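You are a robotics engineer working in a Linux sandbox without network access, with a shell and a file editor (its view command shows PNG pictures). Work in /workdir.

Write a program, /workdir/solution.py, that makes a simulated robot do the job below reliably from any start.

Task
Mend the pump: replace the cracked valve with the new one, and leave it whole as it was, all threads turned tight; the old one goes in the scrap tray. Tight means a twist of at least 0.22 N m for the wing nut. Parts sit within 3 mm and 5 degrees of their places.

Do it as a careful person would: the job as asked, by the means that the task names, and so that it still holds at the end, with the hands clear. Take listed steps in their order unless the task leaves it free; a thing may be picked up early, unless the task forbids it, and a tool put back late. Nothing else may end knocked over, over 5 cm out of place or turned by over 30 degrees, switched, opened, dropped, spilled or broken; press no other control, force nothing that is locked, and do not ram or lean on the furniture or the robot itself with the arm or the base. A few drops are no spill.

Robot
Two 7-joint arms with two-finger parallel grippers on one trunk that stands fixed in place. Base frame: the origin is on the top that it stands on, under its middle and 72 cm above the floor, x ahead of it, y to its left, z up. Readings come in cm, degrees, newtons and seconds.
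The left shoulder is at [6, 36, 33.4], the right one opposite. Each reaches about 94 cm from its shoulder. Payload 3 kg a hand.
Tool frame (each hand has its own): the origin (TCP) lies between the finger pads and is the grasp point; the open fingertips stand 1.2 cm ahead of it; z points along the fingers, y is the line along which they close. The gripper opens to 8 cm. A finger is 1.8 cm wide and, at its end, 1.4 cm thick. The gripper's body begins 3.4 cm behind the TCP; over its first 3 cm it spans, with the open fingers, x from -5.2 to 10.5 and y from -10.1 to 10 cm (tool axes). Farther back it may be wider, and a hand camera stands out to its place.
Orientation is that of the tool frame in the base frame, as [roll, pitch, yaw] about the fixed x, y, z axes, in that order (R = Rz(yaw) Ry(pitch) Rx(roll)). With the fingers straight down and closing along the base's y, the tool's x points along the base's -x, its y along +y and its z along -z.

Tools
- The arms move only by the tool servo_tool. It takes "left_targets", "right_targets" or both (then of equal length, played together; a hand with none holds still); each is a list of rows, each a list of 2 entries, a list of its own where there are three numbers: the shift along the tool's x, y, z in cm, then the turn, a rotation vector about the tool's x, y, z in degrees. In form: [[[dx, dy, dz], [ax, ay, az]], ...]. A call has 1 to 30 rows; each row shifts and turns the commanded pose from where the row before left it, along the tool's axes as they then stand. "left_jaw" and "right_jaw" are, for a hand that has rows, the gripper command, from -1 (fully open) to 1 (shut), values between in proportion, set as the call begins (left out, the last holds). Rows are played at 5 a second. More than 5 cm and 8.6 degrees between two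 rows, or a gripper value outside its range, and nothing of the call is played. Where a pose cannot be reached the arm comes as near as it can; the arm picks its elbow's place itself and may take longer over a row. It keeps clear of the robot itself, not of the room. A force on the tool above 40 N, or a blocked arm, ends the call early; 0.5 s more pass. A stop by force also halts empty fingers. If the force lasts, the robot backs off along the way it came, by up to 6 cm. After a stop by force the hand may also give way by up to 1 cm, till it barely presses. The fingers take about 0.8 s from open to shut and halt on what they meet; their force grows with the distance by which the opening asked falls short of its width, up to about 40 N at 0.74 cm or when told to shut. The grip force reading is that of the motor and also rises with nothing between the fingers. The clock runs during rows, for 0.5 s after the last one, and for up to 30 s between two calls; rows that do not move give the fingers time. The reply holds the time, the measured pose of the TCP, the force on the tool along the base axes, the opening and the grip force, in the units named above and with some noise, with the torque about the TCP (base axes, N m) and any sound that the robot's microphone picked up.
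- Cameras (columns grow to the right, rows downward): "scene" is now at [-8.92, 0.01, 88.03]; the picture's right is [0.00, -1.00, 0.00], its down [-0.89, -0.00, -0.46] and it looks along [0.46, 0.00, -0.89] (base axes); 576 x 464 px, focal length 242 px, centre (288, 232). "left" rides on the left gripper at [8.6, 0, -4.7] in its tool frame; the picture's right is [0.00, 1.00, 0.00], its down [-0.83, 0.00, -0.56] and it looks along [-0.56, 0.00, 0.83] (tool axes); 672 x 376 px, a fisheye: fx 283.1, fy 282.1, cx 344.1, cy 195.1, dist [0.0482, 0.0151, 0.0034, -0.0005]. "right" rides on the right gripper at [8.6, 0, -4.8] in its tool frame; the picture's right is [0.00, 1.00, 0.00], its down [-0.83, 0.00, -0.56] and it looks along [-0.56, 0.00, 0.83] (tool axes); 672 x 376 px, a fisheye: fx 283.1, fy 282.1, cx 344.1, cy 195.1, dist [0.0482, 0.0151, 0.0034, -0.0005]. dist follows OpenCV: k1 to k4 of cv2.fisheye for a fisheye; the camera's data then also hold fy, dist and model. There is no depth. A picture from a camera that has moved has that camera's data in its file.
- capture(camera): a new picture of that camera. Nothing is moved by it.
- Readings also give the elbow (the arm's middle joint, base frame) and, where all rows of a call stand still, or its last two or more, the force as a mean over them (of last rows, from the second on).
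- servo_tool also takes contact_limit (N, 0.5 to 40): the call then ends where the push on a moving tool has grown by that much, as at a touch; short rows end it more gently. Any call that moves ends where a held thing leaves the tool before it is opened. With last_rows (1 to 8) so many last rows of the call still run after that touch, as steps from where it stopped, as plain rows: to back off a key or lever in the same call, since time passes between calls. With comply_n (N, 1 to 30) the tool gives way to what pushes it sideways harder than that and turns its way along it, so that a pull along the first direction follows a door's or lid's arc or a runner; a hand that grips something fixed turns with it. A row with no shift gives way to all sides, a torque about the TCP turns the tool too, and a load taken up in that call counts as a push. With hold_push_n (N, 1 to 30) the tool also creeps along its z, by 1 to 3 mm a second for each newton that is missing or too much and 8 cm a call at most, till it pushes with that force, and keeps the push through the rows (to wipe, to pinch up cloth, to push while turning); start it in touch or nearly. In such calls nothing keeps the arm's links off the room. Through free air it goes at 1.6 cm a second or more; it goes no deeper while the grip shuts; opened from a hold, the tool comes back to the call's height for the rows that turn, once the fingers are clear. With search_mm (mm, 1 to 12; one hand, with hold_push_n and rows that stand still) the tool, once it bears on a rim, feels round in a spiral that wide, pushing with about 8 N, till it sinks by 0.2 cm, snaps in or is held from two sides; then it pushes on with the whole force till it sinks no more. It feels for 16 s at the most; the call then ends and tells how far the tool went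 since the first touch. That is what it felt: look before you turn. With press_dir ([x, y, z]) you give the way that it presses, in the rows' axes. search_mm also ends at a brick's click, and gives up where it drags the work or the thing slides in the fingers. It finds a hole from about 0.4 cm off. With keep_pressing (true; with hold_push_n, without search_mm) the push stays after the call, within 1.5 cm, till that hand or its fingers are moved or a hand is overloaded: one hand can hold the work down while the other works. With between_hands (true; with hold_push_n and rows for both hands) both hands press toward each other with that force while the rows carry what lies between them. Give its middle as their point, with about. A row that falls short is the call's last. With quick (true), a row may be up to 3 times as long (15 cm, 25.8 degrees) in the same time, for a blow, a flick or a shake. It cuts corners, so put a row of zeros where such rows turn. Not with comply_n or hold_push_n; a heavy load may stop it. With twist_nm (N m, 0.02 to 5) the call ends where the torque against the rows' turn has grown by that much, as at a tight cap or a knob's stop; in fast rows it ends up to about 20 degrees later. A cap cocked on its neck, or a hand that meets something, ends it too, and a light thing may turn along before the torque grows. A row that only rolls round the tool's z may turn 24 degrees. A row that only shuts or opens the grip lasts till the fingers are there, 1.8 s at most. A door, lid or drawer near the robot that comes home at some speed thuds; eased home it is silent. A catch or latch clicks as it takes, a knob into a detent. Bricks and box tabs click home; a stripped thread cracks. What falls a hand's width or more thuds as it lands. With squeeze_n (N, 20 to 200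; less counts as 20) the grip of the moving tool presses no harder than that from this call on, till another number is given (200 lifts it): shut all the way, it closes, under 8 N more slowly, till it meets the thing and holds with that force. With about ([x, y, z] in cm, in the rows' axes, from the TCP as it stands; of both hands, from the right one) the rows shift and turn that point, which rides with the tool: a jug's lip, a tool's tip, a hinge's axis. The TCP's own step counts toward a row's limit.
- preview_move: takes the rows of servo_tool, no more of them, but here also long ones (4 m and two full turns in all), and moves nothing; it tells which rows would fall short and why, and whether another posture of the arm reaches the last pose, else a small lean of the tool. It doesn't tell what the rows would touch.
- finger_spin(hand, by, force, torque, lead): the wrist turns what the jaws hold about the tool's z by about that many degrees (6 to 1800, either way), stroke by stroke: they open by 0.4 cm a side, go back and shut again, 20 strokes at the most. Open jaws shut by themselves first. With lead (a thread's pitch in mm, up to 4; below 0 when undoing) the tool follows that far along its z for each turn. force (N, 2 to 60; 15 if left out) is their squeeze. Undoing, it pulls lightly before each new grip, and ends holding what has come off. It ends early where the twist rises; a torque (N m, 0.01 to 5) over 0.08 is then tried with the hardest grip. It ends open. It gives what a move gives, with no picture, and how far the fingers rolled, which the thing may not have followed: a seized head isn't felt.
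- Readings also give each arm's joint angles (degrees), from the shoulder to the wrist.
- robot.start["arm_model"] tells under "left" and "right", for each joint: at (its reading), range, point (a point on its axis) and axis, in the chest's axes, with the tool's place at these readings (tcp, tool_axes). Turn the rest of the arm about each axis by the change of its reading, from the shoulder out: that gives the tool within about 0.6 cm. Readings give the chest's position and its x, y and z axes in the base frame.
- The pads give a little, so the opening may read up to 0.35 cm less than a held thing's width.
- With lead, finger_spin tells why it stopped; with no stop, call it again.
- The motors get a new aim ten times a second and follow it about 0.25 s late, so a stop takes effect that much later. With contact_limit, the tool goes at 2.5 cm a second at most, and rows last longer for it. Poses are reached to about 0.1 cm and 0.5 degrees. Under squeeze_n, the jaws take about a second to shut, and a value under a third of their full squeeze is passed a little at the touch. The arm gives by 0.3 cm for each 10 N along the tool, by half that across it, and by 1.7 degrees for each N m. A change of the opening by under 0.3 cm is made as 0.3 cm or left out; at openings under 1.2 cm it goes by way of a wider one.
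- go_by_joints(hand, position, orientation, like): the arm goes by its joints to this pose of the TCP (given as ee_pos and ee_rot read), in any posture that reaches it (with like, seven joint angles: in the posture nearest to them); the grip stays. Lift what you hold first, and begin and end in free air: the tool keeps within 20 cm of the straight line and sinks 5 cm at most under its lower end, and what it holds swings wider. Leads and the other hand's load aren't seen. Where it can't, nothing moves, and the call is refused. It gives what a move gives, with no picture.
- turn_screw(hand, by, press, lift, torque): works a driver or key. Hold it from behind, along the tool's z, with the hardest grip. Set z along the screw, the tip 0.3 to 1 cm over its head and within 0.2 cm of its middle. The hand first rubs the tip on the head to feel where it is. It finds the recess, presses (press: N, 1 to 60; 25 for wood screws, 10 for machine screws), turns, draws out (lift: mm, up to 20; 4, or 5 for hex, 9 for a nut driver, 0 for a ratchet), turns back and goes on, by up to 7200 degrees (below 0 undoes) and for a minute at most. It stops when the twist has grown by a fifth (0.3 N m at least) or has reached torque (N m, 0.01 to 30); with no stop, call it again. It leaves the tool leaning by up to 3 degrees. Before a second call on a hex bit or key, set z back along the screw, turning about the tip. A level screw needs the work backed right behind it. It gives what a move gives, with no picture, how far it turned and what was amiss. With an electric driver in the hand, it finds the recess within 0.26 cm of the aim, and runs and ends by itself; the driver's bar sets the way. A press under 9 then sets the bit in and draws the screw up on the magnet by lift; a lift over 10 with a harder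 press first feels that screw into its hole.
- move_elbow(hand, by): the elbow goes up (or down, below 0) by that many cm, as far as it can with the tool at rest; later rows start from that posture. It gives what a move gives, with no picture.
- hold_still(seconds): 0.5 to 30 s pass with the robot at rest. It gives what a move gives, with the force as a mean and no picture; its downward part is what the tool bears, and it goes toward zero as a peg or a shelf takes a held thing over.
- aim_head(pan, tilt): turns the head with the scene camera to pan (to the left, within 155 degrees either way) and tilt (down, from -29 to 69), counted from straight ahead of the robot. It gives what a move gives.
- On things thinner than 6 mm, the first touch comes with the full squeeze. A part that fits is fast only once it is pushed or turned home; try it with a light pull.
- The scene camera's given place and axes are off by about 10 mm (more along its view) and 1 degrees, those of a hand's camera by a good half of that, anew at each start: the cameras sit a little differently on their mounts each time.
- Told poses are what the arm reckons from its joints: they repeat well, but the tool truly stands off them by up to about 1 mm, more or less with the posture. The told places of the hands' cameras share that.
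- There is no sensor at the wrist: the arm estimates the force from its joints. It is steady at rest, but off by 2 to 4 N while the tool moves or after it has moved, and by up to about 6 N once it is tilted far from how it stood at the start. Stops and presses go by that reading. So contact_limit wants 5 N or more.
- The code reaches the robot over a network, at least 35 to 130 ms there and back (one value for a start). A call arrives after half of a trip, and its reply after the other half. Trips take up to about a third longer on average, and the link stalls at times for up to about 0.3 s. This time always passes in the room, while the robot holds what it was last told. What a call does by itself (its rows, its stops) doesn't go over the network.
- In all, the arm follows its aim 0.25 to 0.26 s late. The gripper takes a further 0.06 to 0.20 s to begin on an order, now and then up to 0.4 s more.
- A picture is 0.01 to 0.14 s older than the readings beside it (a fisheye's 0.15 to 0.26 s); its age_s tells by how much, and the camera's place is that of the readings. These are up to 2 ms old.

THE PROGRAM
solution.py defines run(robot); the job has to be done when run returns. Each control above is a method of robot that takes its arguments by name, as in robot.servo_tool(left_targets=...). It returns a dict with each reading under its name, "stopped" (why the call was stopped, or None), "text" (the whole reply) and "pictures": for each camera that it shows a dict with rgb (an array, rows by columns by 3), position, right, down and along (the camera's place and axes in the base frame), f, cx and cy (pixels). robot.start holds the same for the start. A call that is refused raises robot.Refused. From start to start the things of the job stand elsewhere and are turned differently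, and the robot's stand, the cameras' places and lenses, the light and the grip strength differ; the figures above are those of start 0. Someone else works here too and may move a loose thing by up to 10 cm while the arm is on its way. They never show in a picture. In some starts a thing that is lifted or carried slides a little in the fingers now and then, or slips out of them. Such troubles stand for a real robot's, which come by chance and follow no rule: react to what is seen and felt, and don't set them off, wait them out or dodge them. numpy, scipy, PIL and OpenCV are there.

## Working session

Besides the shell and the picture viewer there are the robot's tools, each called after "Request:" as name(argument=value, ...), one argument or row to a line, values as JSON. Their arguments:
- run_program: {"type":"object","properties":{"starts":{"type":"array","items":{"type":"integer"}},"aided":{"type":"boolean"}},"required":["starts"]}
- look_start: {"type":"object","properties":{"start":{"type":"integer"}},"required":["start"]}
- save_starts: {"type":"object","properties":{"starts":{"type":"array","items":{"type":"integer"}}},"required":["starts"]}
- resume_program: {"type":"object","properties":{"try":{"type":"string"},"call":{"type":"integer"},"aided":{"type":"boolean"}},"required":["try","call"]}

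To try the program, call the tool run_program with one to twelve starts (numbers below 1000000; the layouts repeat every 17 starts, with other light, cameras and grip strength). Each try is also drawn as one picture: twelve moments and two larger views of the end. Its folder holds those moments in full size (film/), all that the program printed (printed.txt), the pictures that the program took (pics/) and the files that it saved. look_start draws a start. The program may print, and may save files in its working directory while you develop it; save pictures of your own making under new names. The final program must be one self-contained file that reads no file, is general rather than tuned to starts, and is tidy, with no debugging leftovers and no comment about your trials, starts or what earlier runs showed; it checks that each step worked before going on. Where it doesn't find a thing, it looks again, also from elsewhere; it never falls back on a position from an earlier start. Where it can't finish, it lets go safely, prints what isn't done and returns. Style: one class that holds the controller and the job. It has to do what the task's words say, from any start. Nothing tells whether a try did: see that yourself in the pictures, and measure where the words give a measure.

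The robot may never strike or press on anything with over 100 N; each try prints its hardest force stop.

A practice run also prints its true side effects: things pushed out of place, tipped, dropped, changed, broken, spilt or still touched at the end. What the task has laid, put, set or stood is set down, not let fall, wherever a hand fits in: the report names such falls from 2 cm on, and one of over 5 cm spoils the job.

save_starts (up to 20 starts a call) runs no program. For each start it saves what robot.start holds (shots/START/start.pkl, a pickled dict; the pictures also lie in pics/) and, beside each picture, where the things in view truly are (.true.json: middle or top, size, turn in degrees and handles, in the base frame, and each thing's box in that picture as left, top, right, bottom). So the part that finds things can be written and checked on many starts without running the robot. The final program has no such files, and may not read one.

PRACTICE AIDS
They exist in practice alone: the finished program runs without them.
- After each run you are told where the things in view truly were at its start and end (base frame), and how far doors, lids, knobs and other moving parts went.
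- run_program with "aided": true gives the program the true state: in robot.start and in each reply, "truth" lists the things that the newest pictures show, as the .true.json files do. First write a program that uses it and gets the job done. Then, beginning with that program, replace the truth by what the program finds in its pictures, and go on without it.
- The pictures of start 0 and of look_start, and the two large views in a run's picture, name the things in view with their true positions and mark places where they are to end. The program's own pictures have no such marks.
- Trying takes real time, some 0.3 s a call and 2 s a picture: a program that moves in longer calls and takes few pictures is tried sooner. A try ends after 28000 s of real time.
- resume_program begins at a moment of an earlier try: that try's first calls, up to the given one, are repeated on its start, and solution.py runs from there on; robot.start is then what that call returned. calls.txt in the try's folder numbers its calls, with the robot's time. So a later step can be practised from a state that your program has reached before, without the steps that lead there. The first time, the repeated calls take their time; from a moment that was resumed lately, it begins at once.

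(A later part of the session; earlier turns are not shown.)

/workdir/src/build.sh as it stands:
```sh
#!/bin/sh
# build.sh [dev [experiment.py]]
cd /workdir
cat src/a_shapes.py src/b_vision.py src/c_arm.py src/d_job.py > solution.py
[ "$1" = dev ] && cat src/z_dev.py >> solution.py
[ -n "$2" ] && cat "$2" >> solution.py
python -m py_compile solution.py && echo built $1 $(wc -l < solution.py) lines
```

```bash
cd /workdir && sed -n 481,1034p src/d_job.py | head -c 29900
```

```text
        for x, y, z, yaw in near + wide:
            spots = [[hand_at((x, y, z + higher), yaw + turn) @ pose(x=8)] for higher in (0, 6, 12) for turn in (0, -25, 25)]
            if self.approach(spots, 0.5 * np.arange(9), self.width) is not None:
                yield self.look()
                if name not in self.upset:
                    yield self.look('scene')

    def find(self, name, last=None):
        """Looks for a thing from here if it was here last, and then all over the table."""
        if last is not None:
            view, has_fallen = self.look(), name in self.upset and name in self.released
            if not has_fallen and self.sight(name, view, last, 2):
                return
            self.upset.update({name} & set(PARTS))
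            if self.sight(name, view, last, 13):
                return
        if not any(self.sight(name, view) for view in self.outlooks(name, last)):
            raise RuntimeError(f'cannot find the {name}')

    def trace(self, name):
        """Finds a part that has left the fingers: in its seat if it was over that, else on the table."""
        last, seat = self.released[name], self.seat(name)
        if level_gap(last, seat) < 2.5:
            for _ in range(3):
                if level_gap(self.tool, seat) < 3 and self.sight_seat(name, self.look()):
                    self.fitted.append(name)
                    self.upset.discard(name)
                    break
                turns = np.arange(0, 360, 20)
                self.reach([[hand_at(seat[:3, 3] + (0, 0, PARTS[name].height + 4), heading(self.tool) + turn)]
                            for turn in turns], 0.05 * np.abs(np.abs(wrap(turns)) - 50), PARTS[name].opening)
            else:
                self.upset.add(name)
        if name not in self.fitted:
            self.find(name, last)
        del self.released[name]

    # ---------------------------------------------------------------------------------- surveying

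    def find_pump(self):
        """Finds the pump roughly with the head's camera; gives that view."""
        pan, tilt = self.state['head pan, tilt']
        for aim in (None, (0, 65), (30, 60), (-30, 60)):
            if aim:
                self.call('aim_head', pan=aim[0], tilt=aim[1])
            view = self.look('scene')
            view = view._replace(hidden=shadow_mask(view.lens, view.camera, view.robot[len(MAST):]))
            frame, score, _ = locate(self.pump_model(), [pose(20, 0, rz=yaw) for yaw in range(0, 360, 10)],
                                     (26, 36, 0), 1.0, [(0, 0, 10)], view, ON_TABLE)
            if score > 0.3:
                self.place_pump(frame)
                return view
        raise RuntimeError('cannot find the pump')

    def calibrate(self):
        """Looks at the pump from several sides, and so learns its exact place and how the hand's camera sits."""
        model, views, sights = self.pump_model(), [], []
        for yaw in (70, 160, 115, 90, 180):
            above = self.places['foot'][:3, 3]
            self.reach([[hand_at(above + (0, 0, 34), yaw + turn) @ pose(x=back)]
                        for back in (4, 8, 12) for turn in (0, -15, 15)], 0.5 * np.arange(9), 8.0)
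            view = self.screened(self.look(), self.fitted, self.places['foot'])
            guesses = [self.places['foot'] @ pose(rz=turn) for turn in (-8, -4, 0, 4, 8)]
            frame, score, share = locate(model, guesses, (6, 6, 2.4), 0.6, [(0, 0, 4)], view, (1, 1, 1, 1, 1, 2))
            if score > 0.3 and share > 0.6:
                views.append(view)
                sights.append(frame)
                self.place_pump(pose(*frame[:2, 3], rz=bearing(frame[:3, 0])))
            if len(views) == 3:
                break
        else:
            raise RuntimeError('cannot see the pump well enough')

        def misfit(guess):
            corners, pump = block((-6, 6), (-3, 3), (2, 20)), pose(*guess[:2], rz=guess[2])
            return np.concatenate([guess[3:], *(6 * (apply(view.camera @ pose(*guess[3:]) @ inv(view.camera) @ frame, corners)
                                                    - apply(pump, corners)).ravel() for view, frame in zip(views, sights))])

        best = least_squares(misfit, np.r_[twist(self.places['foot'])[[0, 1, 5]], np.zeros(6)], loss='soft_l1').x
        views = [view._replace(camera=view.camera @ pose(*best[3:])) for view in views]
        frame, change, share = fit(model, pose(*best[:2], rz=best[2]), views, (1, 1, 0.001, 0.01, 0.01, 2), (0.5,) * 6)
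        if share < 0.6:
            raise RuntimeError('the views of the pump do not agree')
        self.mounts['right'] = self.mounts['right'] @ pose(*best[3:]) @ pose(*change)
        self.place_pump(frame)

    def find_table(self, view):
        """Notes where the table is bare, and where it ends at the wall."""
        spots = lattice((40, 40, 0), 1) + (50, -15, 0)
        cells, seen = in_sight(self.screened(view), spots)
        top = seen & (cv2.blur(view.colours['table'], (5, 5))[cells] > 0.2)
        self.bare = spots[cKDTree(spots[~top]).query(spots)[0] > 6]
        if not len(self.bare):
            raise RuntimeError('cannot see a free place on the table')
        self.wall = np.median([self.bare[self.bare[:, 1] == y, 0].max() for y in set(self.bare[:, 1])]) + 3

    def survey(self):
        view = self.find_pump()
        self.find_table(view)
        rough = self.places['foot']
        self.park_other_arm()
        self.calibrate()
        exact = self.places['foot']
        seen, true = (unit(apply(inv(view.camera) @ frame, (0, 0, 12))) for frame in (rough, exact))
        turn = pose(0, 0, 0, *np.degrees(np.cross(seen, true)))
        self.mounts['scene'] = self.mounts['scene'] @ turn
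        view = view._replace(camera=view.camera @ turn)
        for name in ('leaflet', 'new valve', 'tray'):
            if not self.sight(name, view):
                self.find(name)
        self.find_table(view)

    # ----------------------------------------------------------------------------------- handling

    def stances(self, name, grip):
        """The poses in which a part in this grip can be left at the origin, the most upright first. Where the hand
        cannot lean far enough, a big part is laid down, and a small one let go at a tilt, to tip onto its foot."""
        if name in BIG:
            turns = (pose(rx=tilt) @ pose(rz=spin) for tilt, spin in [(0, 0), *LOOSE[name].rests])
        else:
            axis = unit(np.cross(grip[:3, 2], (0, 0, -1)))
            turns = (pose(0, 0, 0, *angle * axis) for angle in range(0, 181, 5))
        for turn in turns:
            stance = self.resting(name, turn, (0, 0, 0))
            lift = max(0.4 - body_height(stance @ grip), -tips_height(stance @ grip), 0)
            if lift < 1.2 and tilt_of(stance @ grip) > 100:
                yield up(stance, lift)

    def holds(self, name, place):
        """The routes by which the hand can take a part that rests like this, and their costs. A lying part is best
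        taken from the side of its top, so that it can then be stood up. The barrel is too heavy for that in most
        grips: its routes go on to tip it where it lies, or else it is dragged or carried as it lies."""
        routes, costs, tilt = [], [], tilt_of(place)
        if tilt < 15:
            wanted = self.seat_grips.get(kind(name), [])
            grips, leans = grips_for(name, (0, -20, 20, -30, 30, 40, 50), (0,) if name in NUTS else (0, -10, 10))
            routes = [run_in(place @ grip) for grip in wanted + grips]
            costs = [0] * len(wanted) + [7 + lean for lean in leans]
        waists = next(points for limit, points in LOOSE[kind(name)].waists.items() if tilt <= limit)
        turns = (0, 180) if name in BIG and tilt < 165 else range(0, 360, 15)
        for waist, turn, pitch in product(waists, turns, (-25, -15, 0, 15, 30, 45, 55, 65)):
            hand = hand_at(apply(place, waist), bearing(place[:3, 2]) + turn, pitch) @ pose(z=-0.4)
            hand = up(hand, max(self.floor(hand[:3, 3]) - tips_height(hand), 0))
            grip = inv(place) @ hand
            if waist == SPOUT or waist == FOOT and abs(grip[0, 1]) > 0.98:
                routes.append(run_in(hand) + tipping(place, hand))
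                costs.append(0.05 * (360 - tilt_of(hand) - tilt_of(routes[-1][-1])))
            for drag in (8, -8) if waist == SPOUT else ():
                end = pose(*drag * unit(place[:3, 2] * (1, 1, 0))) @ hand
                if np.linalg.norm((self.bare - end[:3, 3])[:, :2], axis=1).min() < 4:
                    routes.append(run_in(hand) + straight(hand, end))
                    costs.append(14 - 1.5 * np.sign(drag) + 0.03 * abs(pitch))
            if name != 'barrel' or waist == COLLAR or waist != SPOUT and abs(pitch) <= 15:
                stance = next(self.stances(name, grip), place)
                routes.append(run_in(hand))
                costs.append(12 + 0.3 * tilt_of(stance) + 10 * abs(grip[2, 1]) + 0.03 * abs(pitch))
        return routes, costs

    def take(self, name, goal, back=(0, 0, 1)):
        """Comes to a part from above or from that side, shuts the fingers on it and makes sure that they hold it."""
        back, opening = np.array(back), self.width
        start = pose(*back * (back @ (self.tool - goal)[:3, 3])) @ goal
        self.settle(start)
        self.move(pose(*back * 3) @ goal, 2.0)
        stopped = self.play(straight(self.tool, goal, 1.0), contact_limit=12)
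        if close(self.tool, goal, 0.4 if stopped else 1.0, 4):
            self.play([self.tool], opening=0)
            if abs(self.width - PARTS[name].width) < 0.5 or name not in self.fitted and self.width > 0.2:
                return inv(self.places[name]) @ self.tool @ pose(y=(inv(self.tool) @ goal)[1, 3])
        self.set_jaws(opening)
        self.move(start, 2.0)
        self.upset.update({name} - set(self.fitted))
        raise RuntimeError(f'the fingers missed the {name}')

    def hold(self, name, grip):
        self.held, self.grip, self.held_width = name, grip, self.width
        self.slipped.discard(name)
        del self.places[name]

    def let_go(self, way):
        """Opens the fingers and draws the hand back."""
        self.release()
        self.set_jaws(self.width + 1.8)
        self.move(self.tool @ pose(z=-way), 2.0)

    def pick(self, name):
        """Takes a part off the table, wherever it is by now. If the right hand has no way to it even after a second
        look, it takes a tall part that stands in the way instead, or else leaves the part to the left hand."""
        stuck = 0
        for _ in range(TRIES):
            if stuck == 2:
                for other in {'barrel', 'plunger'} - {name, *self.fitted, *self.upset}:
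                    if level_gap(self.places[other], self.places[name]) < 17 and (name not in BIG or name in self.upset):
                        return self.pick(other)
                self.change_hands()
            routes, costs = self.holds(name, self.places[name])
            index = self.approach(routes, costs, LOOSE[kind(name)].opening, [name, 'table'])
            if self.hand == 'right':
                self.find(name, self.places[name])
            elif index is None:
                break
            if index is None:
                stuck += 1
                continue
            near = [route for route, cost in zip(*self.holds(name, self.places[name]))
                    if abs(cost - costs[index]) < 2 and close(route[0], self.tool, 1.0, 10)]
            if near:
                _, _, goal, *onward = min(near, key=lambda route: apart(route[0], self.tool)[1])
                self.hold(name, self.take(name, goal, -goal[:3, 2]))
                if onward:
                    self.play([part for ends in zip([self.tool, *onward], onward) for part in straight(*ends, turn=4)])
                    self.let_go(6.0)
                else:
                    self.rise(3.0)
                return
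        raise RuntimeError(f'the hand cannot get at the {name}')

    def set_down(self, target):
        """Lowers the held part onto a pose that it is over, till it touches."""
        if tilt_of(target) > 5:
            self.upset.add(self.held)
        goal = target @ self.grip
        if not self.play(straight(self.tool, up(goal, 1.0), 1.0), contact_limit=15):
            self.play(straight(self.tool, up(goal, -0.05), 0.25), contact_limit=6)
        if not close(self.tool, goal, 3.0, 10):
            raise RuntimeError(f'something is in the way of the {self.held}')
        self.let_go(6.0)

    def routes_down(self, targets, height):
        """For each pose of the held part, the hand's way down to it and back out."""
        return [descent(target @ self.grip, height) + [target @ self.grip @ pose(z=-6)] for target in targets]

    def spare_places(self):
        """Poses for the held part on bare table, and their costs: it should stand away from the rest, and be
        turned so that it can well be taken again."""
        name, spots = self.held, self.bare
        stances = list(islice(self.stances(name, self.grip), 5 if tilt_of(self.grip) < 165 else 1))
        costs = 0.1 * np.linalg.norm(spots[:, :2] - PARTS[name].aside, axis=1)
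        costs += 2 * ((31 if name in BIG else 36) - np.linalg.norm(spots - SHOULDER, axis=1)).clip(0)
        costs += 2 * (spots[:, 0] + 12 - self.wall).clip(0)
        for other, place in self.places.items():
            wanted = 8 if other in NUTS and tilt_of(stances[0]) < 60 else 14
            wanted = 21 if name == 'plunger' or other in BIG and kind(name) != 'valve' else wanted
            costs = costs + (wanted - np.linalg.norm(spots[:, :2] - place[:2, 3], axis=1)).clip(0)
        for other, place in self.parked:
            costs = costs + 2 * (other == name) * (np.linalg.norm(spots[:, :2] - place[:2, 3], axis=1) < 6)
        best = np.argsort(costs)[np.arange(0, min(len(costs), 500) ** 0.5, 1.25).astype(int) ** 2]
        targets, totals = [], []
        for stance in stances:
            again = [run_in(self.seat_grips[kind(name)][0])]
            if tilt_of(stance) > 60:
                routes, prices = self.holds(name, stance)
                again = [routes[index] for index in np.argsort(prices)[:4] if len(routes[index]) > 3]
            for yaw in range(0, 360, 20):
                places = [pose(*spots[index], rz=yaw) for index in best]
                swing = abs(wrap(heading(places[0] @ stance @ self.grip) - heading(self.tool)))
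                if again:
                    rooms = [self.rooms_along([place @ route for place in places], LOOSE[kind(name)].opening, ['table'])
                             for route in again]
                    trouble = 5 * (1.5 - np.max(rooms, 0)).clip(0, 3) + wrist_strain(places[0] @ again[0][0])
                else:  # a leaning hand reaches best from the side, and it did not as the part lay
                    trouble = 8 * abs((places[0] @ stance)[:3, 2] @ unit(spots[best[0]] - SHOULDER)) + 6 * (swing < 40)
                targets += [place @ stance for place in places]
                totals += list(costs[best] + 0.3 * tilt_of(stance) + trouble + 0.005 * swing)
        return targets, totals

    def put_aside(self):
        """Stands the held part on the table; chooses the place anew if the part swings in the fingers on the way."""
        for _ in range(3):
            grip, (targets, costs) = self.grip, self.spare_places()
            target = targets[self.reach(self.routes_down(targets, 4.0), costs, self.width, ['table'])]
            if self.hand == 'right' and (self.held != 'barrel' or tilt_of(target) < 60):
                self.sight_load(self.look())
            if close(grip, self.grip, 2.0, 10):
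                break
        self.parked.append((self.held, target))
        self.set_down(target)

    def scrap(self):
        """Lays the held valve in the tray, leaning the hand where the arm is cramped."""
        ways = list(product(((0, 0), (2, 1), (2, -1), (-2, 1), (-2, -1)), range(0, 360, 10),
                            (0, 15, 30, 38, 45, 50, -15, -30)))
        costs = [0.06 * abs(pitch) + 0.2 * np.hypot(*spot) for spot, _, pitch in ways]
        for _ in range(TRIES):
            tray = self.places['tray']
            targets = [self.resting(self.held, hand_at((0, 0, 0), yaw, pitch) @ inv(self.grip),
                                    apply(tray, (*spot, FLOORS['tray'][1]))) for spot, yaw, pitch in ways]
            index = self.reach(self.routes_down(targets, 8.0), costs, self.width + 1.3, ['table'])
            self.find('tray', tray)
            if level_gap(tray, self.places['tray']) < 1.5 and close(self.tool, targets[index] @ self.grip, 9, 5):
                self.sight_load(self.look())
                self.set_down(pose(*(self.places['tray'] - tray)[:3, 3] / 2) @ targets[index])
                return
        raise RuntimeError('the tray is never where it was seen')

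    def pull_out(self, name):
        """Takes a part by its grip and draws it straight up out of the pump."""
        part = PARTS[name]
        grips, costs = grips_for(name)
        routes = [descent(self.places[name] @ grip, part.clear) for grip in grips]
        index = self.reach(routes, costs, part.opening, self.fitted)
        roomy = (self.rooms_along(routes, part.opening, self.fitted) > 0.6) & np.equal(costs, 0)
        self.seat_grips.setdefault(kind(name), [grips[index], *compress(grips, roomy)])
        if name in NUTS:
            self.check_nut(name)
        else:
            self.sight_pump(self.look())
        self.hold(name, self.take(name, self.places[name] @ grips[index]))
        self.fitted.remove(name)
        top = up(self.tool, part.clear)
        if self.play(straight(self.tool, up(self.tool, part.entry + 0.3), 0.4), contact_limit=8 if name in NUTS else 25):
            self.let_go(4.0)
        else:
            self.move(top, 2.0)

    def insert(self):
        """Puts the held part into the pump; with a grip that does not allow that, puts it aside to take it anew."""
        name, part = self.held, PARTS[self.held]
        ways = list(product(range(0, 360, 5), (72, 48))) if name in NUTS else [(0, 0)]
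        seats = [self.seat(name) @ pose(rz=yaw) for yaw, _ in ways]
        routes = [descent(seat @ self.grip, part.clear) + stroke(seat, self.grip, turn, 24)[1:]
                  for seat, (_, turn) in zip(seats, ways)]
        costs = [0.003 * abs(wrap(heading(route[0]) - heading(self.tool))) - 0.1 * turn
                 for route, (_, turn) in zip(routes, ways)]
        proper = (name not in self.upset and abs(self.held_width - part.width) < 0.5 and tilt_of(self.grip) > 163
                  and any(close(self.grip, grip, 1.0, 17) for grip in grips_for(name)[0]))
        index = self.approach(routes, costs, part.opening, self.fitted) if proper else None
        if index is None or not self.lower(seats[index]):
            self.put_aside()

    def lower(self, seat):
        """Lowers the held part, by sight and by touch, into the seat that it is over; says whether it went in."""
        part, in_pump = PARTS[self.held], inv(self.places['foot']) @ seat

        def goal(height=0.0):
            return up(self.places['foot'] @ in_pump @ self.grip, height)

        def height_left():
            view = self.look()
            self.sight_load(view)
            self.sight_pump(view)
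            return self.tool[2, 3] - goal()[2, 3]

        legs = [(part.entry + 0.5, -0.1, 0.25)] if part.entry < 5 else [(part.entry + 0.5, 1.0, 0.5), (0.5, -0.1, 0.25)]
        self.settle(goal(height_left()))
        for _ in range(3):
            self.move(goal(part.entry + 1.0), 2.0)
            for top, bottom, step in legs:
                height_left()
                self.settle(goal(top), 0.05)
                if self.play(straight(self.tool, goal(bottom), step), contact_limit=7):
                    break
            if self.tool[2, 3] - goal()[2, 3] > 0.25:
                self.play([self.tool], hold_push_n=8, search_mm=3, press_dir=(-self.tool[2, :3]).tolist())
            if height_left() < 0.3:
                self.let_go(part.clear)
                return True
            self.rise(goal(part.entry + 1.0)[2, 3] - self.tool[2, 3])
        self.move(goal(part.clear), 2.0)
        return False

    # --------------------------------------------------------------------------------------- nuts

    def check_nut(self, name):
        """Measures a nut from where the hand is; gives its pose."""
        if not self.sight_seat(name, self.look()):
            raise RuntimeError(f'cannot see the {name}')
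        return self.places[name]

    def dip(self, name):
        """Lowers the shut fingertips between a nut's wings. Gives the hand's pose that would put them on its axis,
        and the point of their orbit at which they are."""
        axis = pose(*self.seat(name)[:2, 3], 21.0)
        ways = list(product(range(0, 360, 5), (0, -10, -20)))
        leans = [np.radians(pitch) for _, pitch in ways]
        hands = [hand_at((0, 0, 0), bearing(self.places['foot'][:3, 0]) + yaw, pitch)
                 @ pose(z=(0.7 + 0.9 * np.sin(lean)) / np.cos(lean) - 1.2) for (yaw, pitch), lean in zip(ways, leans)]
        routes = [[up(axis @ hand, 4), *orbit(axis @ hand, np.arange(0.125, 1, 0.25))] for hand in hands]
        costs = [0.08 * abs(pitch) + (wrap(yaw, 90) / 20) ** 2 + 0.002 * abs(wrap(heading(hand) - heading(self.tool)))
                 for (yaw, pitch), hand in zip(ways, hands)]
        hand = hands[self.reach(routes, costs, NUT.opening, self.fitted)]
        nut = self.check_nut(name)
        hand = pose(*nut[:2, 3], 21.0) @ hand
        start = wrap(bearing(nut[:3, 0]) + 90 - heading(hand), 180) / 360
        spot = orbit(hand, [start])[0]
        self.set_jaws(0)
        self.settle(up(spot, self.tool[2, 3] - spot[2, 3]))
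        self.move(spot, 1.0, contact_limit=10)
        return hand, start

    def crank(self, hand, start, end, rows_per_turn, **options):
        """Takes the fingertips round the hub, so that they push a wing ahead of them. After a stop they ease off
        and push again; says whether the nut resisted, which it does if it stops them twice in the same place."""
        stuck = np.inf
        for _ in range(4 * TRIES):
            span = np.clip(end - start, -0.8, 0.8)
            turns = start + np.linspace(0, span, int(abs(span) * rows_per_turn) + 2)
            poses, start = orbit(hand, turns), turns[-1]
            if self.play(poses[1:], **options):
                at = turns[np.argmin([level_gap(self.tool, spot) for spot in poses])]
                if abs(at - stuck) < 0.12:
                    return True
                stuck, start = at, at - 0.08 * np.sign(span)
                self.play(orbit(hand, [start]))
            elif abs(end - start) < 0.01:
                break
        return False

    def leave_nut(self, name):
        """Eases off the nut, rises and looks at it; gives its height."""
        push = np.array(self.state['right_contact_force']) * (1, 1, 0)
        self.play([pose(*0.03 * push) @ self.tool] + straight(self.tool, up(self.tool, 4.0), 2.0))
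        self.set_jaws(NUT.opening)
        return self.check_nut(name)[2, 3]

    def unscrew(self, name):
        """Turns a nut off its thread, and leaves its wings in line with the hand."""
        hand, start = self.dip(name)
        end = round(start + NUT_TURNS + 1.1) - 0.12
        resisted = self.crank(hand, start, start + 0.35, 40) or self.crank(hand, start + 0.35, end, 15)
        if self.leave_nut(name) < YOKE_TOP + 0.35 or resisted:
            raise RuntimeError(f'the {name} does not come loose')

    def run_down(self, name, turns, force=10):
        """Turns a nut on by so many turns, or till it resists with that force; says whether it did resist."""
        hand, start = self.dip(name)
        resisted = self.crank(hand, start, start - turns - 0.15, 20 if force < 20 else 60, contact_limit=force)
        if self.leave_nut(name) > YOKE_TOP + 0.35:
            raise RuntimeError(f'the {name} is not down on the yoke')
        return resisted

    def wring(self, name, turn, torque):
        """Turns the gripped nut on by that much at most, and lets go; says whether it resisted with this torque."""
        for _ in range(turn // 6):
            stopped = self.play([nudged(self.tool, np.array([0, 0, 0, 0, 0, -6]))] * 3)
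            tight = self.state['right_ft_torque'][2] > torque
            if tight or stopped:
                break
        self.set_jaws(NUT.opening)
        self.rise(4.0)
        return self.check_nut(name)[2, 3] < YOKE_TOP + 0.35 and tight

    def tighten(self, name, torque):
        """Grips a nut by its hub and turns it on, stroke by stroke, till it resists with this torque.
        Where the hand has no room for a stroke that moves it, the fingertips push the wing instead."""
        ways = [(yaw, pitch, turn, turn - wrap(yaw, 180))
                for yaw, pitch, turn in product((0, 180, -20, 160), (0, -10), (96, 72, 48, 24))]
        ways = [way for way in ways if way[3] > WING_PLAY]
        grips = [hand_at((0, 0, NUT.height), yaw, pitch) for yaw, pitch, *_ in ways]
        costs = [0.05 * abs(pitch) - 0.04 * past + 0.05 * (past - turn) for _, pitch, turn, past in ways]
        for _ in range(TRIES):
            nut = self.places[name]
            routes = [[up(nut @ grip, 4), *stroke(nut, grip, way[2], 24)] for grip, way in zip(grips, ways)]
            index = self.approach(routes, costs, NUT.opening, self.fitted)
            if index is not None and close(self.check_nut(name), nut, 1.0, 8):
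                self.take(name, self.places[name] @ grips[index])
                if self.wring(name, ways[index][2], torque):
                    return
            if close(self.places[name], nut, 1.0, 8) and self.run_down(name, 1.1, force=28):
                return
        raise RuntimeError(f'the {name} does not get tight')

    # -------------------------------------------------------------------------------------- steps

    def stands_aside(self, name):
        return name not in self.upset | self.slipped and level_gap(self.places[name], self.places['foot']) > 18

    def lies_in_tray(self, name):
        middle = apply(inv(self.places['tray']) @ self.places[name], self.skins[name].mean(0))
        return name not in self.slipped and (np.abs(middle[:2]) < (4.2, 3.2)).all()

    def sits_in_pump(self, name):
        return name in self.fitted and (name in NUTS or close(self.places[name], self.seat(name), 0.4, 4))

    def bring(self, name, arrived, deliver):
        """Fetches a part, from the pump or from the table, and delivers it, till it is seen to have arrived."""
        for _ in range(TRIES):
            if self.held and (self.held != name or self.hand == 'left'):
                self.put_aside()
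            if self.hand == 'left':
                self.change_hands()
            for part in list(self.released):
                self.trace(part)
            if name in self.places and arrived(name):
                return
            if name in self.fitted:
                if name in NUTS and name not in self.slipped:
                    self.unscrew(name)
                self.pull_out(name)
            elif not self.held:
                self.pick(name)
            if self.held == name and self.hand == 'right':
                deliver()
        raise RuntimeError(f'the {name} does not stay where it is put')

    def steps(self):
        def take_out(name):
            return f'take out the {name}', partial(self.bring, name, self.stands_aside, self.put_aside)

        def put_in(name):
            return f'put in the {name}', partial(self.bring, name, self.sits_in_pump, self.insert)

        def tighten(name, torque):
            return f'tighten the {name}', partial(self.tighten, name, torque)

        return [('find the things', self.survey),
                take_out('plunger'), take_out('near nut'), take_out('far nut'), take_out('barrel'),
                ('scrap the old valve', partial(self.bring, 'old valve', self.lies_in_tray, self.scrap)),
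                put_in('new valve'), put_in('barrel'),
                put_in('far nut'), ('run the far nut down', partial(self.run_down, 'far nut', NUT_TURNS)),
                put_in('near nut'), ('run the near nut down', partial(self.run_down, 'near nut', NUT_TURNS + 2)),
                tighten('near nut', 0.4), tighten('far nut', 0.55), tighten('near nut', 0.55),
                put_in('plunger'), ('clear the hand', partial(self.rise, 8.0))]

    def back_off(self):
        """After a trouble: opens fingers that carry nothing, and goes back up to where the hand came from."""
        if not self.held and self.width > 0.5 and self.state[f'{self.hand}_finger_force'] > 10:
            self.set_jaws(self.width + 1.5)
        self.play(straight(self.tool, up(self.tool, max(self.trail[-1][2, 3] - self.tool[2, 3], 0)), 2.0))
        self.raise_elbow()

    def attempt(self, what, step):
        """Tries a step several times; says whether it worked."""
        for again in range(TRIES):
            try:
                if again:
                    self.back_off()
                step()
                return True
            except (RuntimeError, self.robot.Refused) as trouble:
                print(f'Trying to {what}: {trouble}')
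        return False

    def give_up(self):
        """Sets down what the hand holds, in a free place or else right here, and draws the hand away."""
        self.back_off()
        if self.held:
            with suppress(RuntimeError, self.robot.Refused):
                self.put_aside()
        if self.held:
            self.play(straight(self.tool, up(self.tool, 1 - self.tool[2, 3]), 1.0), contact_limit=10)
            self.let_go(8.0)

    def run(self):
        steps = self.steps()
        while st
```

```bash
cd /workdir && tail -n 22 src/d_job.py && cat src/z_dev.py && cat dev/resume.txt && cat dev/mockfall.py
```

```text
    def give_up(self):
        """Sets down what the hand holds, in a free place or else right here, and draws the hand away."""
        self.back_off()
        if self.held:
            with suppress(RuntimeError, self.robot.Refused):
                self.put_aside()
        if self.held:
            self.play(straight(self.tool, up(self.tool, 1 - self.tool[2, 3]), 1.0), contact_limit=10)
            self.let_go(8.0)

    def run(self):
        steps = self.steps()
        while steps and self.attempt(*steps[0]):
            steps.pop(0)
        if steps:
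            self.attempt('let go', self.give_up)
        print('Not done: ' + ', '.join(what for what, _ in steps) if steps else 'The pump is mended.')


def run(robot):
    PumpMender(robot).run()


# ======================================================================== development harness
import os, pickle, sys, time, json, traceback, inspect
np.set_printoptions(precision=2, suppress=True, linewidth=220)
LOG, LIMIT = None, 1300
def log(*a):
    print(*a, file=LOG, flush=True)
def f6(T):
    return '-' if T is None else str(twist(T).round(2))
class Proxy:
    def __init__(s, robot): s.r = robot; s.n = 0; s.start = robot.start; s.Refused = robot.Refused
    def __getattr__(s, name):
        def f(**k):
            s.n += 1
            if DEV.state['t'] > LIMIT: raise KeyError('out of time')
            try: out = getattr(s.r, name)(**k)
            except s.Refused as e:
                log(f'#{s.n} {name} REFUSED {e}'); raise
            who = [fr.function for fr in inspect.stack(0)[1:9] if fr.function not in ('call', 'play', 'travel', 'f', 'attempt', 'run', '<genexpr>')][:3]
            extra = ' | '.join(l for l in out.get('text', '').split('\n') if l and not l.startswith(('left_', 'right_', 't:', 'chest', 'head pan', 'right joints allow')))
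            opts = {a: (round(b, 2) if isinstance(b, float) else b) for a, b in k.items() if a not in ('right_targets', 'left_targets', 'position', 'orientation', 'like')}
            if name == 'servo_tool' or name in ('move_elbow', 'go_by_joints', 'finger_spin'):
                h = DEV.hand
                log(f"#{s.n} {out['t']:.1f} {'<'.join(who)} {name if name != 'servo_tool' else len(k.get(h + '_targets', []))} {opts or ''} p{out[h + '_ee_pos']} r{out[h + '_ee_rot']} F{out[h + '_contact_force']} Tz{out[h + '_ft_torque'][2]} w{out[h + '_grip_width']} g{out[h + '_finger_force']} q{np.round(out[h + '_joint angles']).astype(int)} {'STOP ' + str(out['stopped']) if out['stopped'] else ''} {extra[:260]}")
            elif name == 'preview_move':
                if 'every row' not in extra: log(f'#{s.n} preview {extra[:200]}')
            elif extra and name != 'capture': log(f'#{s.n} {name} {extra[:200]}')
            return out
        return f
_locate, _fit = locate, fit
def mname(model):
    return next((k for k, v in MODELS.items() if v is model), '?')
def locate(model, guesses, spans, *a):
    t = time.process_time(); out = _locate(model, guesses, spans, *a)
    log(f'      locate {mname(model)} span {spans} -> {f6(out[0])} score {out[1]:.2f} share {out[2]:.2f} cpu {time.process_time() - t:.1f}')
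    if DEV.views: DEV.views[-1]['fits'].append((mname(model), list(DEV.fitted), tuple(out)))
    return out
KEEP = ('mounts', 'table_tints', 'places', 'fitted', 'seat_grips', 'held', 'grip', 'bare', 'released', 'upset', 'slipped', 'held_width', 'wall', 'trail', 'parked')
class Dev(PumpMender):
    def __init__(s, robot):
        global LOG, DEV
        LOG = open('log.txt', 'w'); DEV = s
        super().__init__(Proxy(robot)); s.views = []; s.skip = None
        if robot.start['t'] > 0.5:
            snap = pickle.load(open(open('/workdir/dev/resume.txt').read().strip(), 'rb'))
            if 'state' in snap: snap = dict(snap['state'], n=snap['n'], what=None)
            s.robot.n, s.skip = snap.pop('n'), snap.pop('what'); s.__dict__.update(snap)
    def snapshot(s, what):
        state = {k: v for k, v in s.__dict__.items() if k not in ('robot', 'state', 'skins', 'limits', 'views', 'skip')}
        pickle.dump(dict(state, n=s.robot.n, what=what), open(f'snap_{s.robot.n}.pkl', 'wb'))
    def steps(s):
        steps = super().steps()
        if s.skip: steps = steps[[w for w, _ in steps].index(s.skip):]
        def wrapped(what, step):
            def go():
                log(f'=== {what} (snap_{s.robot.n}) t={s.state["t"]} cpu={time.process_time():.0f}'); s.snapshot(what)
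                try: step()
                except Exception as e:
                    log('!!! ', repr(e), [f'{f.name}:{f.lineno}' for f in traceback.extract_tb(e.__traceback__)][1:]); raise
                finally: s.flush()
            return go
        return [(w, wrapped(w, f)) for w, f in steps]
    def flush(s):
        for v in s.views: pickle.dump(v, open(f'view_{v["n"]}.pkl', 'wb'))
        s.views = []
    def look(s, camera='right'):
        s.flush(); v = super().look(camera); truth = s.state.get('truth') or []
        s.views.append(dict(n=s.robot.n, lens=dict(v.lens), camera=v.camera, robot=v.robot, tool=s.tool, width=s.width, truth=truth, fits=[], name=camera, state=pickle.loads(pickle.dumps({k: getattr(s, k) for k in KEEP})), q=s.joints, ql=s.state['left_joint angles']))
        log(f'   view_{s.robot.n} {camera} ' + ' '.join(f"{t['name'].split()[-1] if 'valve' not in t['name'] else t['name'][:3]}{t.get('centre', t.get('top'))}/{t['yaw']:.0f}/{t.get('tilt', 0):.0f}".replace(' ', '') for t in truth if t['name'] != 'leaflet'))
        return v
    def sight_pump(s, view):
        before = s.places['foot']; super().sight_pump(view); log('      pump', f6(s.places['foot']), 'same' if before is s.places['foot'] else '')
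    def sight_load(s, view):
        before = s.grip; log('      load expected at', f6(s.tool @ inv(before))); super().sight_load(view); log('      load moved in hand by', f6(inv(s.grip) @ before))
        if s.views: s.views[-1]['fits'].append((s.held, list(s.fitted), (s.tool @ inv(s.grip), 0, 0)))
    def calibrate(s):
        super().calibrate(); log('      calibrated', f6(s.places['foot']), 'mount', f6(s.mounts['right']))
    def approach(s, routes, costs, opening, touching=()):
        t = time.process_time(); i = super().approach(routes, costs, opening, touching)
        if i is None: log('      reach NONE of', len(routes), 'best room', s.rooms_along(routes, opening, touching).max().round(1)); return i
        g = min(routes[i], key=lambda T: round(T[2, 3], 2))
        r = s.rehearse(s.joints[None], [routes[i]], opening, touching).min()
        log(f'      reach {g[:3, 3]} yaw {heading(g) % 360:.0f} lean {twist(inv(hand_at((0, 0, 0), heading(g))) @ g)[3:5]} room {r:.1f} of {len(routes)} cpu {time.process_time() - t:.1f}')
        return i
    def sight(s, name, view, *a):
        ok = super().sight(name, view, *a); T = s.places.get(name)
        log(f'      sight {name}', f'{T[:3, 3]} yaw {bearing(T[:3, 0]):.0f} tilt {tilt_of(T):.0f}' if ok else 'NONE', 'upset' if name in s.upset else '')
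        if s.views: s.views[-1]['fits'].append((name, list(s.fitted), (T if ok else np.eye(4), 0, 0)))
        return ok
    def sight_seat(s, name, view):
        ok = super().sight_seat(name, view); log(f'      seat {name}', f6(inv(s.seat(name)) @ s.places[name]) if ok else 'NONE'); return ok
def run(robot):
    global TRIES
    d = Dev(robot)
    try: d.run()
    except Exception as e:
        log(traceback.format_exc()); print('CRASH', repr(e)[:150])
    finally:
        d.flush(); import resource; log('END', d.state['t'], 'cpu', time.process_time(), 'MB', resource.getrusage(0).ru_maxrss // 1024)
/workdir/runs/028_start146/snap_204.pkl
"""mockfall.py part n: planning of the recovery from random rests"""
import sys
exec(open('/workdir/dev/mock.py').read().split("def one(i)")[0])
ORDER=['plunger','near nut','far nut','barrel','old valve']
def one(a):
    name,k=a; rng=np.random.default_rng(k); m=M(k%17); m.survey(); m.log=[]
    for n in ORDER[:ORDER.index(name)+1] if name in ORDER else ORDER:
        m.fitted.remove(n); m.places[n]=pose(*PARTS[n].aside,0)@pose(x=-4*(n=='near nut'),y=-7*(n=='near nut'))
    m.seat_grips.update(plunger=[hand_at((0,0,14.9),0),hand_at((0,0,14.9),180)],barrel=[hand_at((0,0,12.9),y) for y in (42,138)],valve=[hand_at((0,0,2.35),y) for y in (0,6,-6,12)])
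    if name=='new valve': m.places['old valve']=m.places['tray']
    rest=LOOSE[kind(name)].rests[k%len(LOOSE[kind(name)].rests)]; m.places.pop(name); tree=m.surface()
    while True:
        spot=(*(m.places['foot'][:2,3]+rng.uniform(*(((10,-55),(36,0)) if name=='plunger' else ((0,-30),(32,8))))),0); T=m.resting(name,pose(rz=rng.uniform(0,360))@pose(rx=rest[0])@pose(rz=rest[1]),spot); P=apply(T,m.skins[name])
        if tree.query(P)[0].min()>.5 and MAST_SURFACE.query(P)[0].min()>.5 and m.floor(np.array(spot))==0: break
    m.places[name]=T; m.upset.add(name); m.slipped.add(name); m.trail=[m.tool]; t0=m.robot.t; seq=[]
    let_go=m.let_go
    def lg(w): n=m.held; m.tipped=False; let_go(w); seq.append('T'*m.tipped+f'{tilt_of(m.released[n]):.0f}')
    m.let_go=lg
    head=f'{name} {k} rest {rest} at {np.round(spot[:2]-m.places["foot"][:2,3])} top {bearing(T[:3,2]):.0f}'
    try:
        try: m.bring(name,m.stands_aside,m.put_aside)
        except RuntimeError: seq.append('!'); m.back_off(); m.bring(name,m.stands_aside,m.put_aside)
        return f'ok {head} {seq} {m.robot.t-t0:.0f}s'
    except RuntimeError as e: return f'FAIL {head} {seq} {e} | '+' | '.join(l.split('NONE')[1] for l in m.log if 'NONE' in l)[:80]
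if __name__=='__main__':
    from multiprocessing import Pool
    ks=range(int(sys.argv[2])) if len(sys.argv)==3 else [int(x) for x in sys.argv[2:] if x!='-v']
    for r in Pool(2,maxtasksperchild=1).map(one,[(sys.argv[1].replace('_',' '),k) for k in ks],1): print(r)
```

```bash
cd /workdir && ls runs | tail -30 && cat dev/sub.py && cat dev/s.sh && tail -n 60 runs/033*/log.txt | cut -c1-220
```

```text
026_start146
027_start146
028_start102
028_start110
028_start115
028_start132
028_start146
028_start148
028_start151
028_start155
028_start156
028_start157
028_start158
028_start159
029_start146
029_start155
029_start160
029_start161
029_start162
029_start163
029_start164
029_start165
029_start166
029_start167
029_start168
029_start169
030_start146
031_start146
032_start146
033_start146
def sub(path, *pairs):
    s=open(path).read()
    for a,b in zip(pairs[::2],pairs[1::2]):
        assert s.count(a)==1,(s.count(a),a)
        s=s.replace(a,b)
    open(path,'w').write(s)
J='/workdir/src/d_job.py'; A='/workdir/src/a_shapes.py'; B='/workdir/src/b_vision.py'; C='/workdir/src/c_arm.py'; Z='/workdir/src/z_dev.py'
#!/bin/bash
# s.sh run "from step text" "to step text" [n] [w]: compact log between two step headings
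awk -v a="=== $2" -v b="=== $3" 'on&&index($0,b)==1{exit} index($0,a)==1{on=1} on' /workdir/runs/$1/log.txt | grep -v "locate\|pump \[\|hold_still\|load exp\|go_by\|set_jaws<\|move<rise" | sed -e 's/ scrap\[.*//; s/, /,/g; s/  */ /g; s/ g[0-9.]* q\[[^]]*\]//; s/.right_jaw.: /jaw/; s/.contact_limit.: /lim/; s/ cpu [0-9.]*//; s/approach<approach<//; s/stops so far.*//; s/(right hand)//; s/the commanded.*//' | awk -v k="${K:-nut}" '/^ view_/{o=" " $1; for(i=3;i<=NF;i++) if(index($i,k)==1) o=o " " $i; print o; next} {print}' | head -${4:-40} | cut -c1-${5:-150}
      locate ? span (16.5, 15, 0) -> [  37.8    16.18    5.58   34.42   76.41 -107.99] score 0.12 share 0.22 cpu 1.2
      locate ? span (16.5, 15, 0) -> [ 37.21  11.67   3.73  55.84 -73.25 -60.01] score 0.09 share 0.27 cpu 1.2
      locate ? span (16.5, 15, 0) -> [ 37.84  11.36   3.75  77.81 -56.12 -78.58] score 0.05 share 0.33 cpu 1.2
      locate ? span (16.5, 15, 0) -> [ 37.22  11.16   3.58  66.08 -68.53 -72.03] score 0.15 share 0.38 cpu 1.2
      locate ? span (16.5, 15, 0) -> [  37.31   11.74    4.48 -155.66  -90.37    0.32] score 0.05 share 0.24 cpu 1.2
      sight barrel [21.32 10.11  2.55] yaw 85 tilt 87 upset
#270 545.4 approach<approach<pick 28 {'right_jaw': -1.0} p[34.68, 7.47, 14.5] r[179.8, -15.2, 174.3] F[0.2, -0.5, -0.3] Tz-0.08 w7.99 g0.1 q[ 60  16  -7 127  21  47  44]  
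      reach [33.12  7.63  8.76] yaw 355 lean [-0. 15.] room 0.5 of 54 cpu 1.0
   view_273 right new[11.9,15.1,6.1]/-91/0 barrel[28.3,8.8,5.9]/-95/87 plunger[36.0,-21.1,8.1]/-100/0 nut[42.0,-1.0,1.2]/102/0 nut[41.3,-2.5,1.2]/106/0 cra[2.3,-19.7,1.5]/-90/0 scrap[4.0,-21.0,0.4]/0/0 tray[4.0,-21.0,1.1
      locate ? span (2, 2, 0) -> [ 28.7   11.32  10.01   0.25  -0.46 -56.92] score 0.06 share 0.19 cpu 1.2
      locate ? span (2, 2, 0) -> [  30.53    8.17    5.57  -84.66   36.24 -127.25] score 0.24 share 0.37 cpu 0.5
      locate ? span (2, 2, 0) -> [ 30.58   9.07   5.53 -17.63  69.8  -40.27] score 0.24 share 0.40 cpu 0.5
      locate ? span (2, 2, 0) -> [31.22  9.06  3.6  78.29 55.03 77.97] score 0.31 share 0.65 cpu 0.5
      locate ? span (2, 2, 0) -> [30.78  9.29  3.72 60.06 68.17 55.72] score 0.19 share 0.37 cpu 0.6
      locate ? span (2, 2, 0) -> [31.59  9.15  3.54 69.23 63.07 66.13] score 0.30 share 0.48 cpu 0.6
      locate ? span (2, 2, 0) -> [ 28.61   9.65   4.47 165.84 -69.83  -0.05] score 0.05 share 0.16 cpu 0.6
      sight barrel [21.32 10.13  2.39] yaw 86 tilt 86 upset
#274 552.6 move<take<pick 2  p[33.86, 7.65, 11.64] r[-179.7, -15.2, 174.8] F[-0.1, -0.9, 1.0] Tz0.0 w7.99 g0.1 q[ 61  19  -6 127  22  44  43]  
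#275 554.5 take<pick<bring 4 {'contact_limit': 12} p[33.06, 7.72, 8.75] r[179.9, -14.7, 174.5] F[0.8, -0.2, 0.8] Tz0.04 w7.99 g0.2 q[ 61  22  -5 128  24  39  42]  
#276 555.9 take<pick<bring 1 {'right_jaw': 1.0} p[33.09, 7.76, 8.9] r[179.7, -14.6, 174.6] F[0.8, 0.5, 3.5] Tz-0.05 w1.69 g28.5 q[ 61  22  -5 128  24  39  42]  
#277 557.0 pick<bring<go 2  p[40.91, 7.05, 8.85] r[-179.6, -15.0, 174.4] F[-3.7, -1.7, 7.0] Tz-0.01 w1.69 g28.1 q[ 57  28  -9 118  23  46  37]  
#278 558.5 set_jaws<let_go<pick 1 {'right_jaw': 0.13} p[40.87, 7.05, 8.84] r[-179.6, -14.8, 174.4] F[0.4, 0.5, 0.3] Tz0.1 w3.49 g0.0 q[ 57  28  -9 118  22  46  37]  
#279 559.7 move<let_go<pick 3  p[42.55, 6.75, 14.33] r[-179.5, -15.2, 174.4] F[0.3, -1.4, -0.2] Tz-0.14 w3.49 g0.0 q[ 56  23 -10 116  20  53  39]  
!!!  KeyError('out of time') ['bring:1508', 'trace:1060', 'find:1036', 'look:1647', 'look:876', 'call:666', 'f:1595']
Traceback (most recent call last):
  File "solution.py", line 1675, in run
    try: d.run()
         ~~~~~^^
  File "solution.py", line 1571, in run
    while steps and self.attempt(*steps[0]):
                    ~~~~~~~~~~~~^^^^^^^^^^^
  File "solution.py", line 1553, in attempt
    step()
    ~~~~^^
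  File "solution.py", line 1637, in go
    try: step()
         ~~~~^^
  File "solution.py", line 1508, in bring
    self.trace(part)
    ~~~~~~~~~~^^^^^^
  File "solution.py", line 1060, in trace
    self.find(name, last)
    ~~~~~~~~~^^^^^^^^^^^^
  File "solution.py", line 1036, in find
    view, has_fallen = self.look(), name in self.upset and name in self.released
                       ~~~~~~~~~^^
  File "solution.py", line 1647, in look
    s.flush(); v = super().look(camera); truth = s.state.get('truth') or []
                   ~~~~~~~~~~~~^^^^^^^^
  File "solution.py", line 876, in look
    self.call('capture', camera=camera)
    ~~~~~~~~~^^^^^^^^^^^^^^^^^^^^^^^^^^
  File "solution.py", line 666, in call
    reply = getattr(self.robot, control)(**arguments)
  File "solution.py", line 1595, in f
    if DEV.state['t'] > LIMIT: raise KeyError('out of time')
                               ^^^^^^^^^^^^^^^^^^^^^^^^^^^^^
KeyError: 'out of time'

END 560.9 cpu 212.535826773 MB 198
```

```bash
cd /workdir && sed -i 's/LOG, LIMIT = None, 1300/LOG, LIMIT = None, 600/' src/z_dev.py && src/build.sh dev && sed -i 's/LOG, LIMIT = None, 600/LOG, LIMIT = None, 1300/' src/z_dev.py && grep -n "LIMIT =" solution.py src/z_dev.py
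```

```text
built dev 1679 lines
solution.py:1585:LOG, LIMIT = None, 600
src/z_dev.py:6:LOG, LIMIT = None, 1300
```

Request:
resume_program(
  try="runs/028_start146",
  call=204,
  aided=true,
)

```text
start 146: the program ran to its end; ended at 600 s after 91 calls; force stops 0; side effects: gp body is still touched; picture: runs/034_start146/film.png
truly, at the start (base frame, cm): new valve middle [16.0, -5.0, 1.1], turned 63.0 degrees; pump barrel middle [8.9, 15.0, 12.6], turned -90.0 degrees; pump plunger middle [12.0, 15.0, 17.9], turned -90.0 degrees; wing nut middle [12.0, 21.4, 20.1], turned -90.0 degrees; wing nut middle [12.0, 8.6, 20.1], turned -90.0 degrees; scrap top [4.0, -21.0, 0.4], turned 0.0 degrees; leaflet middle [36.2, 51.4, 13.3], turned -78.0 degrees
truly, at the end (base frame, cm): new valve middle [11.9, 15.1, 6.1], turned -91.0 degrees; pump barrel middle [40.6, -8.7, 3.1], turned -15.0 degrees; pump plunger middle [36.0, -21.1, 8.1], turned -100.0 degrees; wing nut middle [43.9, -0.6, 1.2], turned 84.0 degrees; wing nut middle [37.2, 0.5, 1.2], turned 29.0 degrees; cracked valve middle [2.3, -19.7, 1.5], turned -90.0 degrees; scrap top [4.0, -21.0, 0.4], turned 0.0 degrees; scrap tray middle [4.0, -21.0, 1.1], turned 0.0 degrees
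Trying to put in the barrel: the hand did not get where it should (out of reach)
CRASH KeyError('out of time')
```

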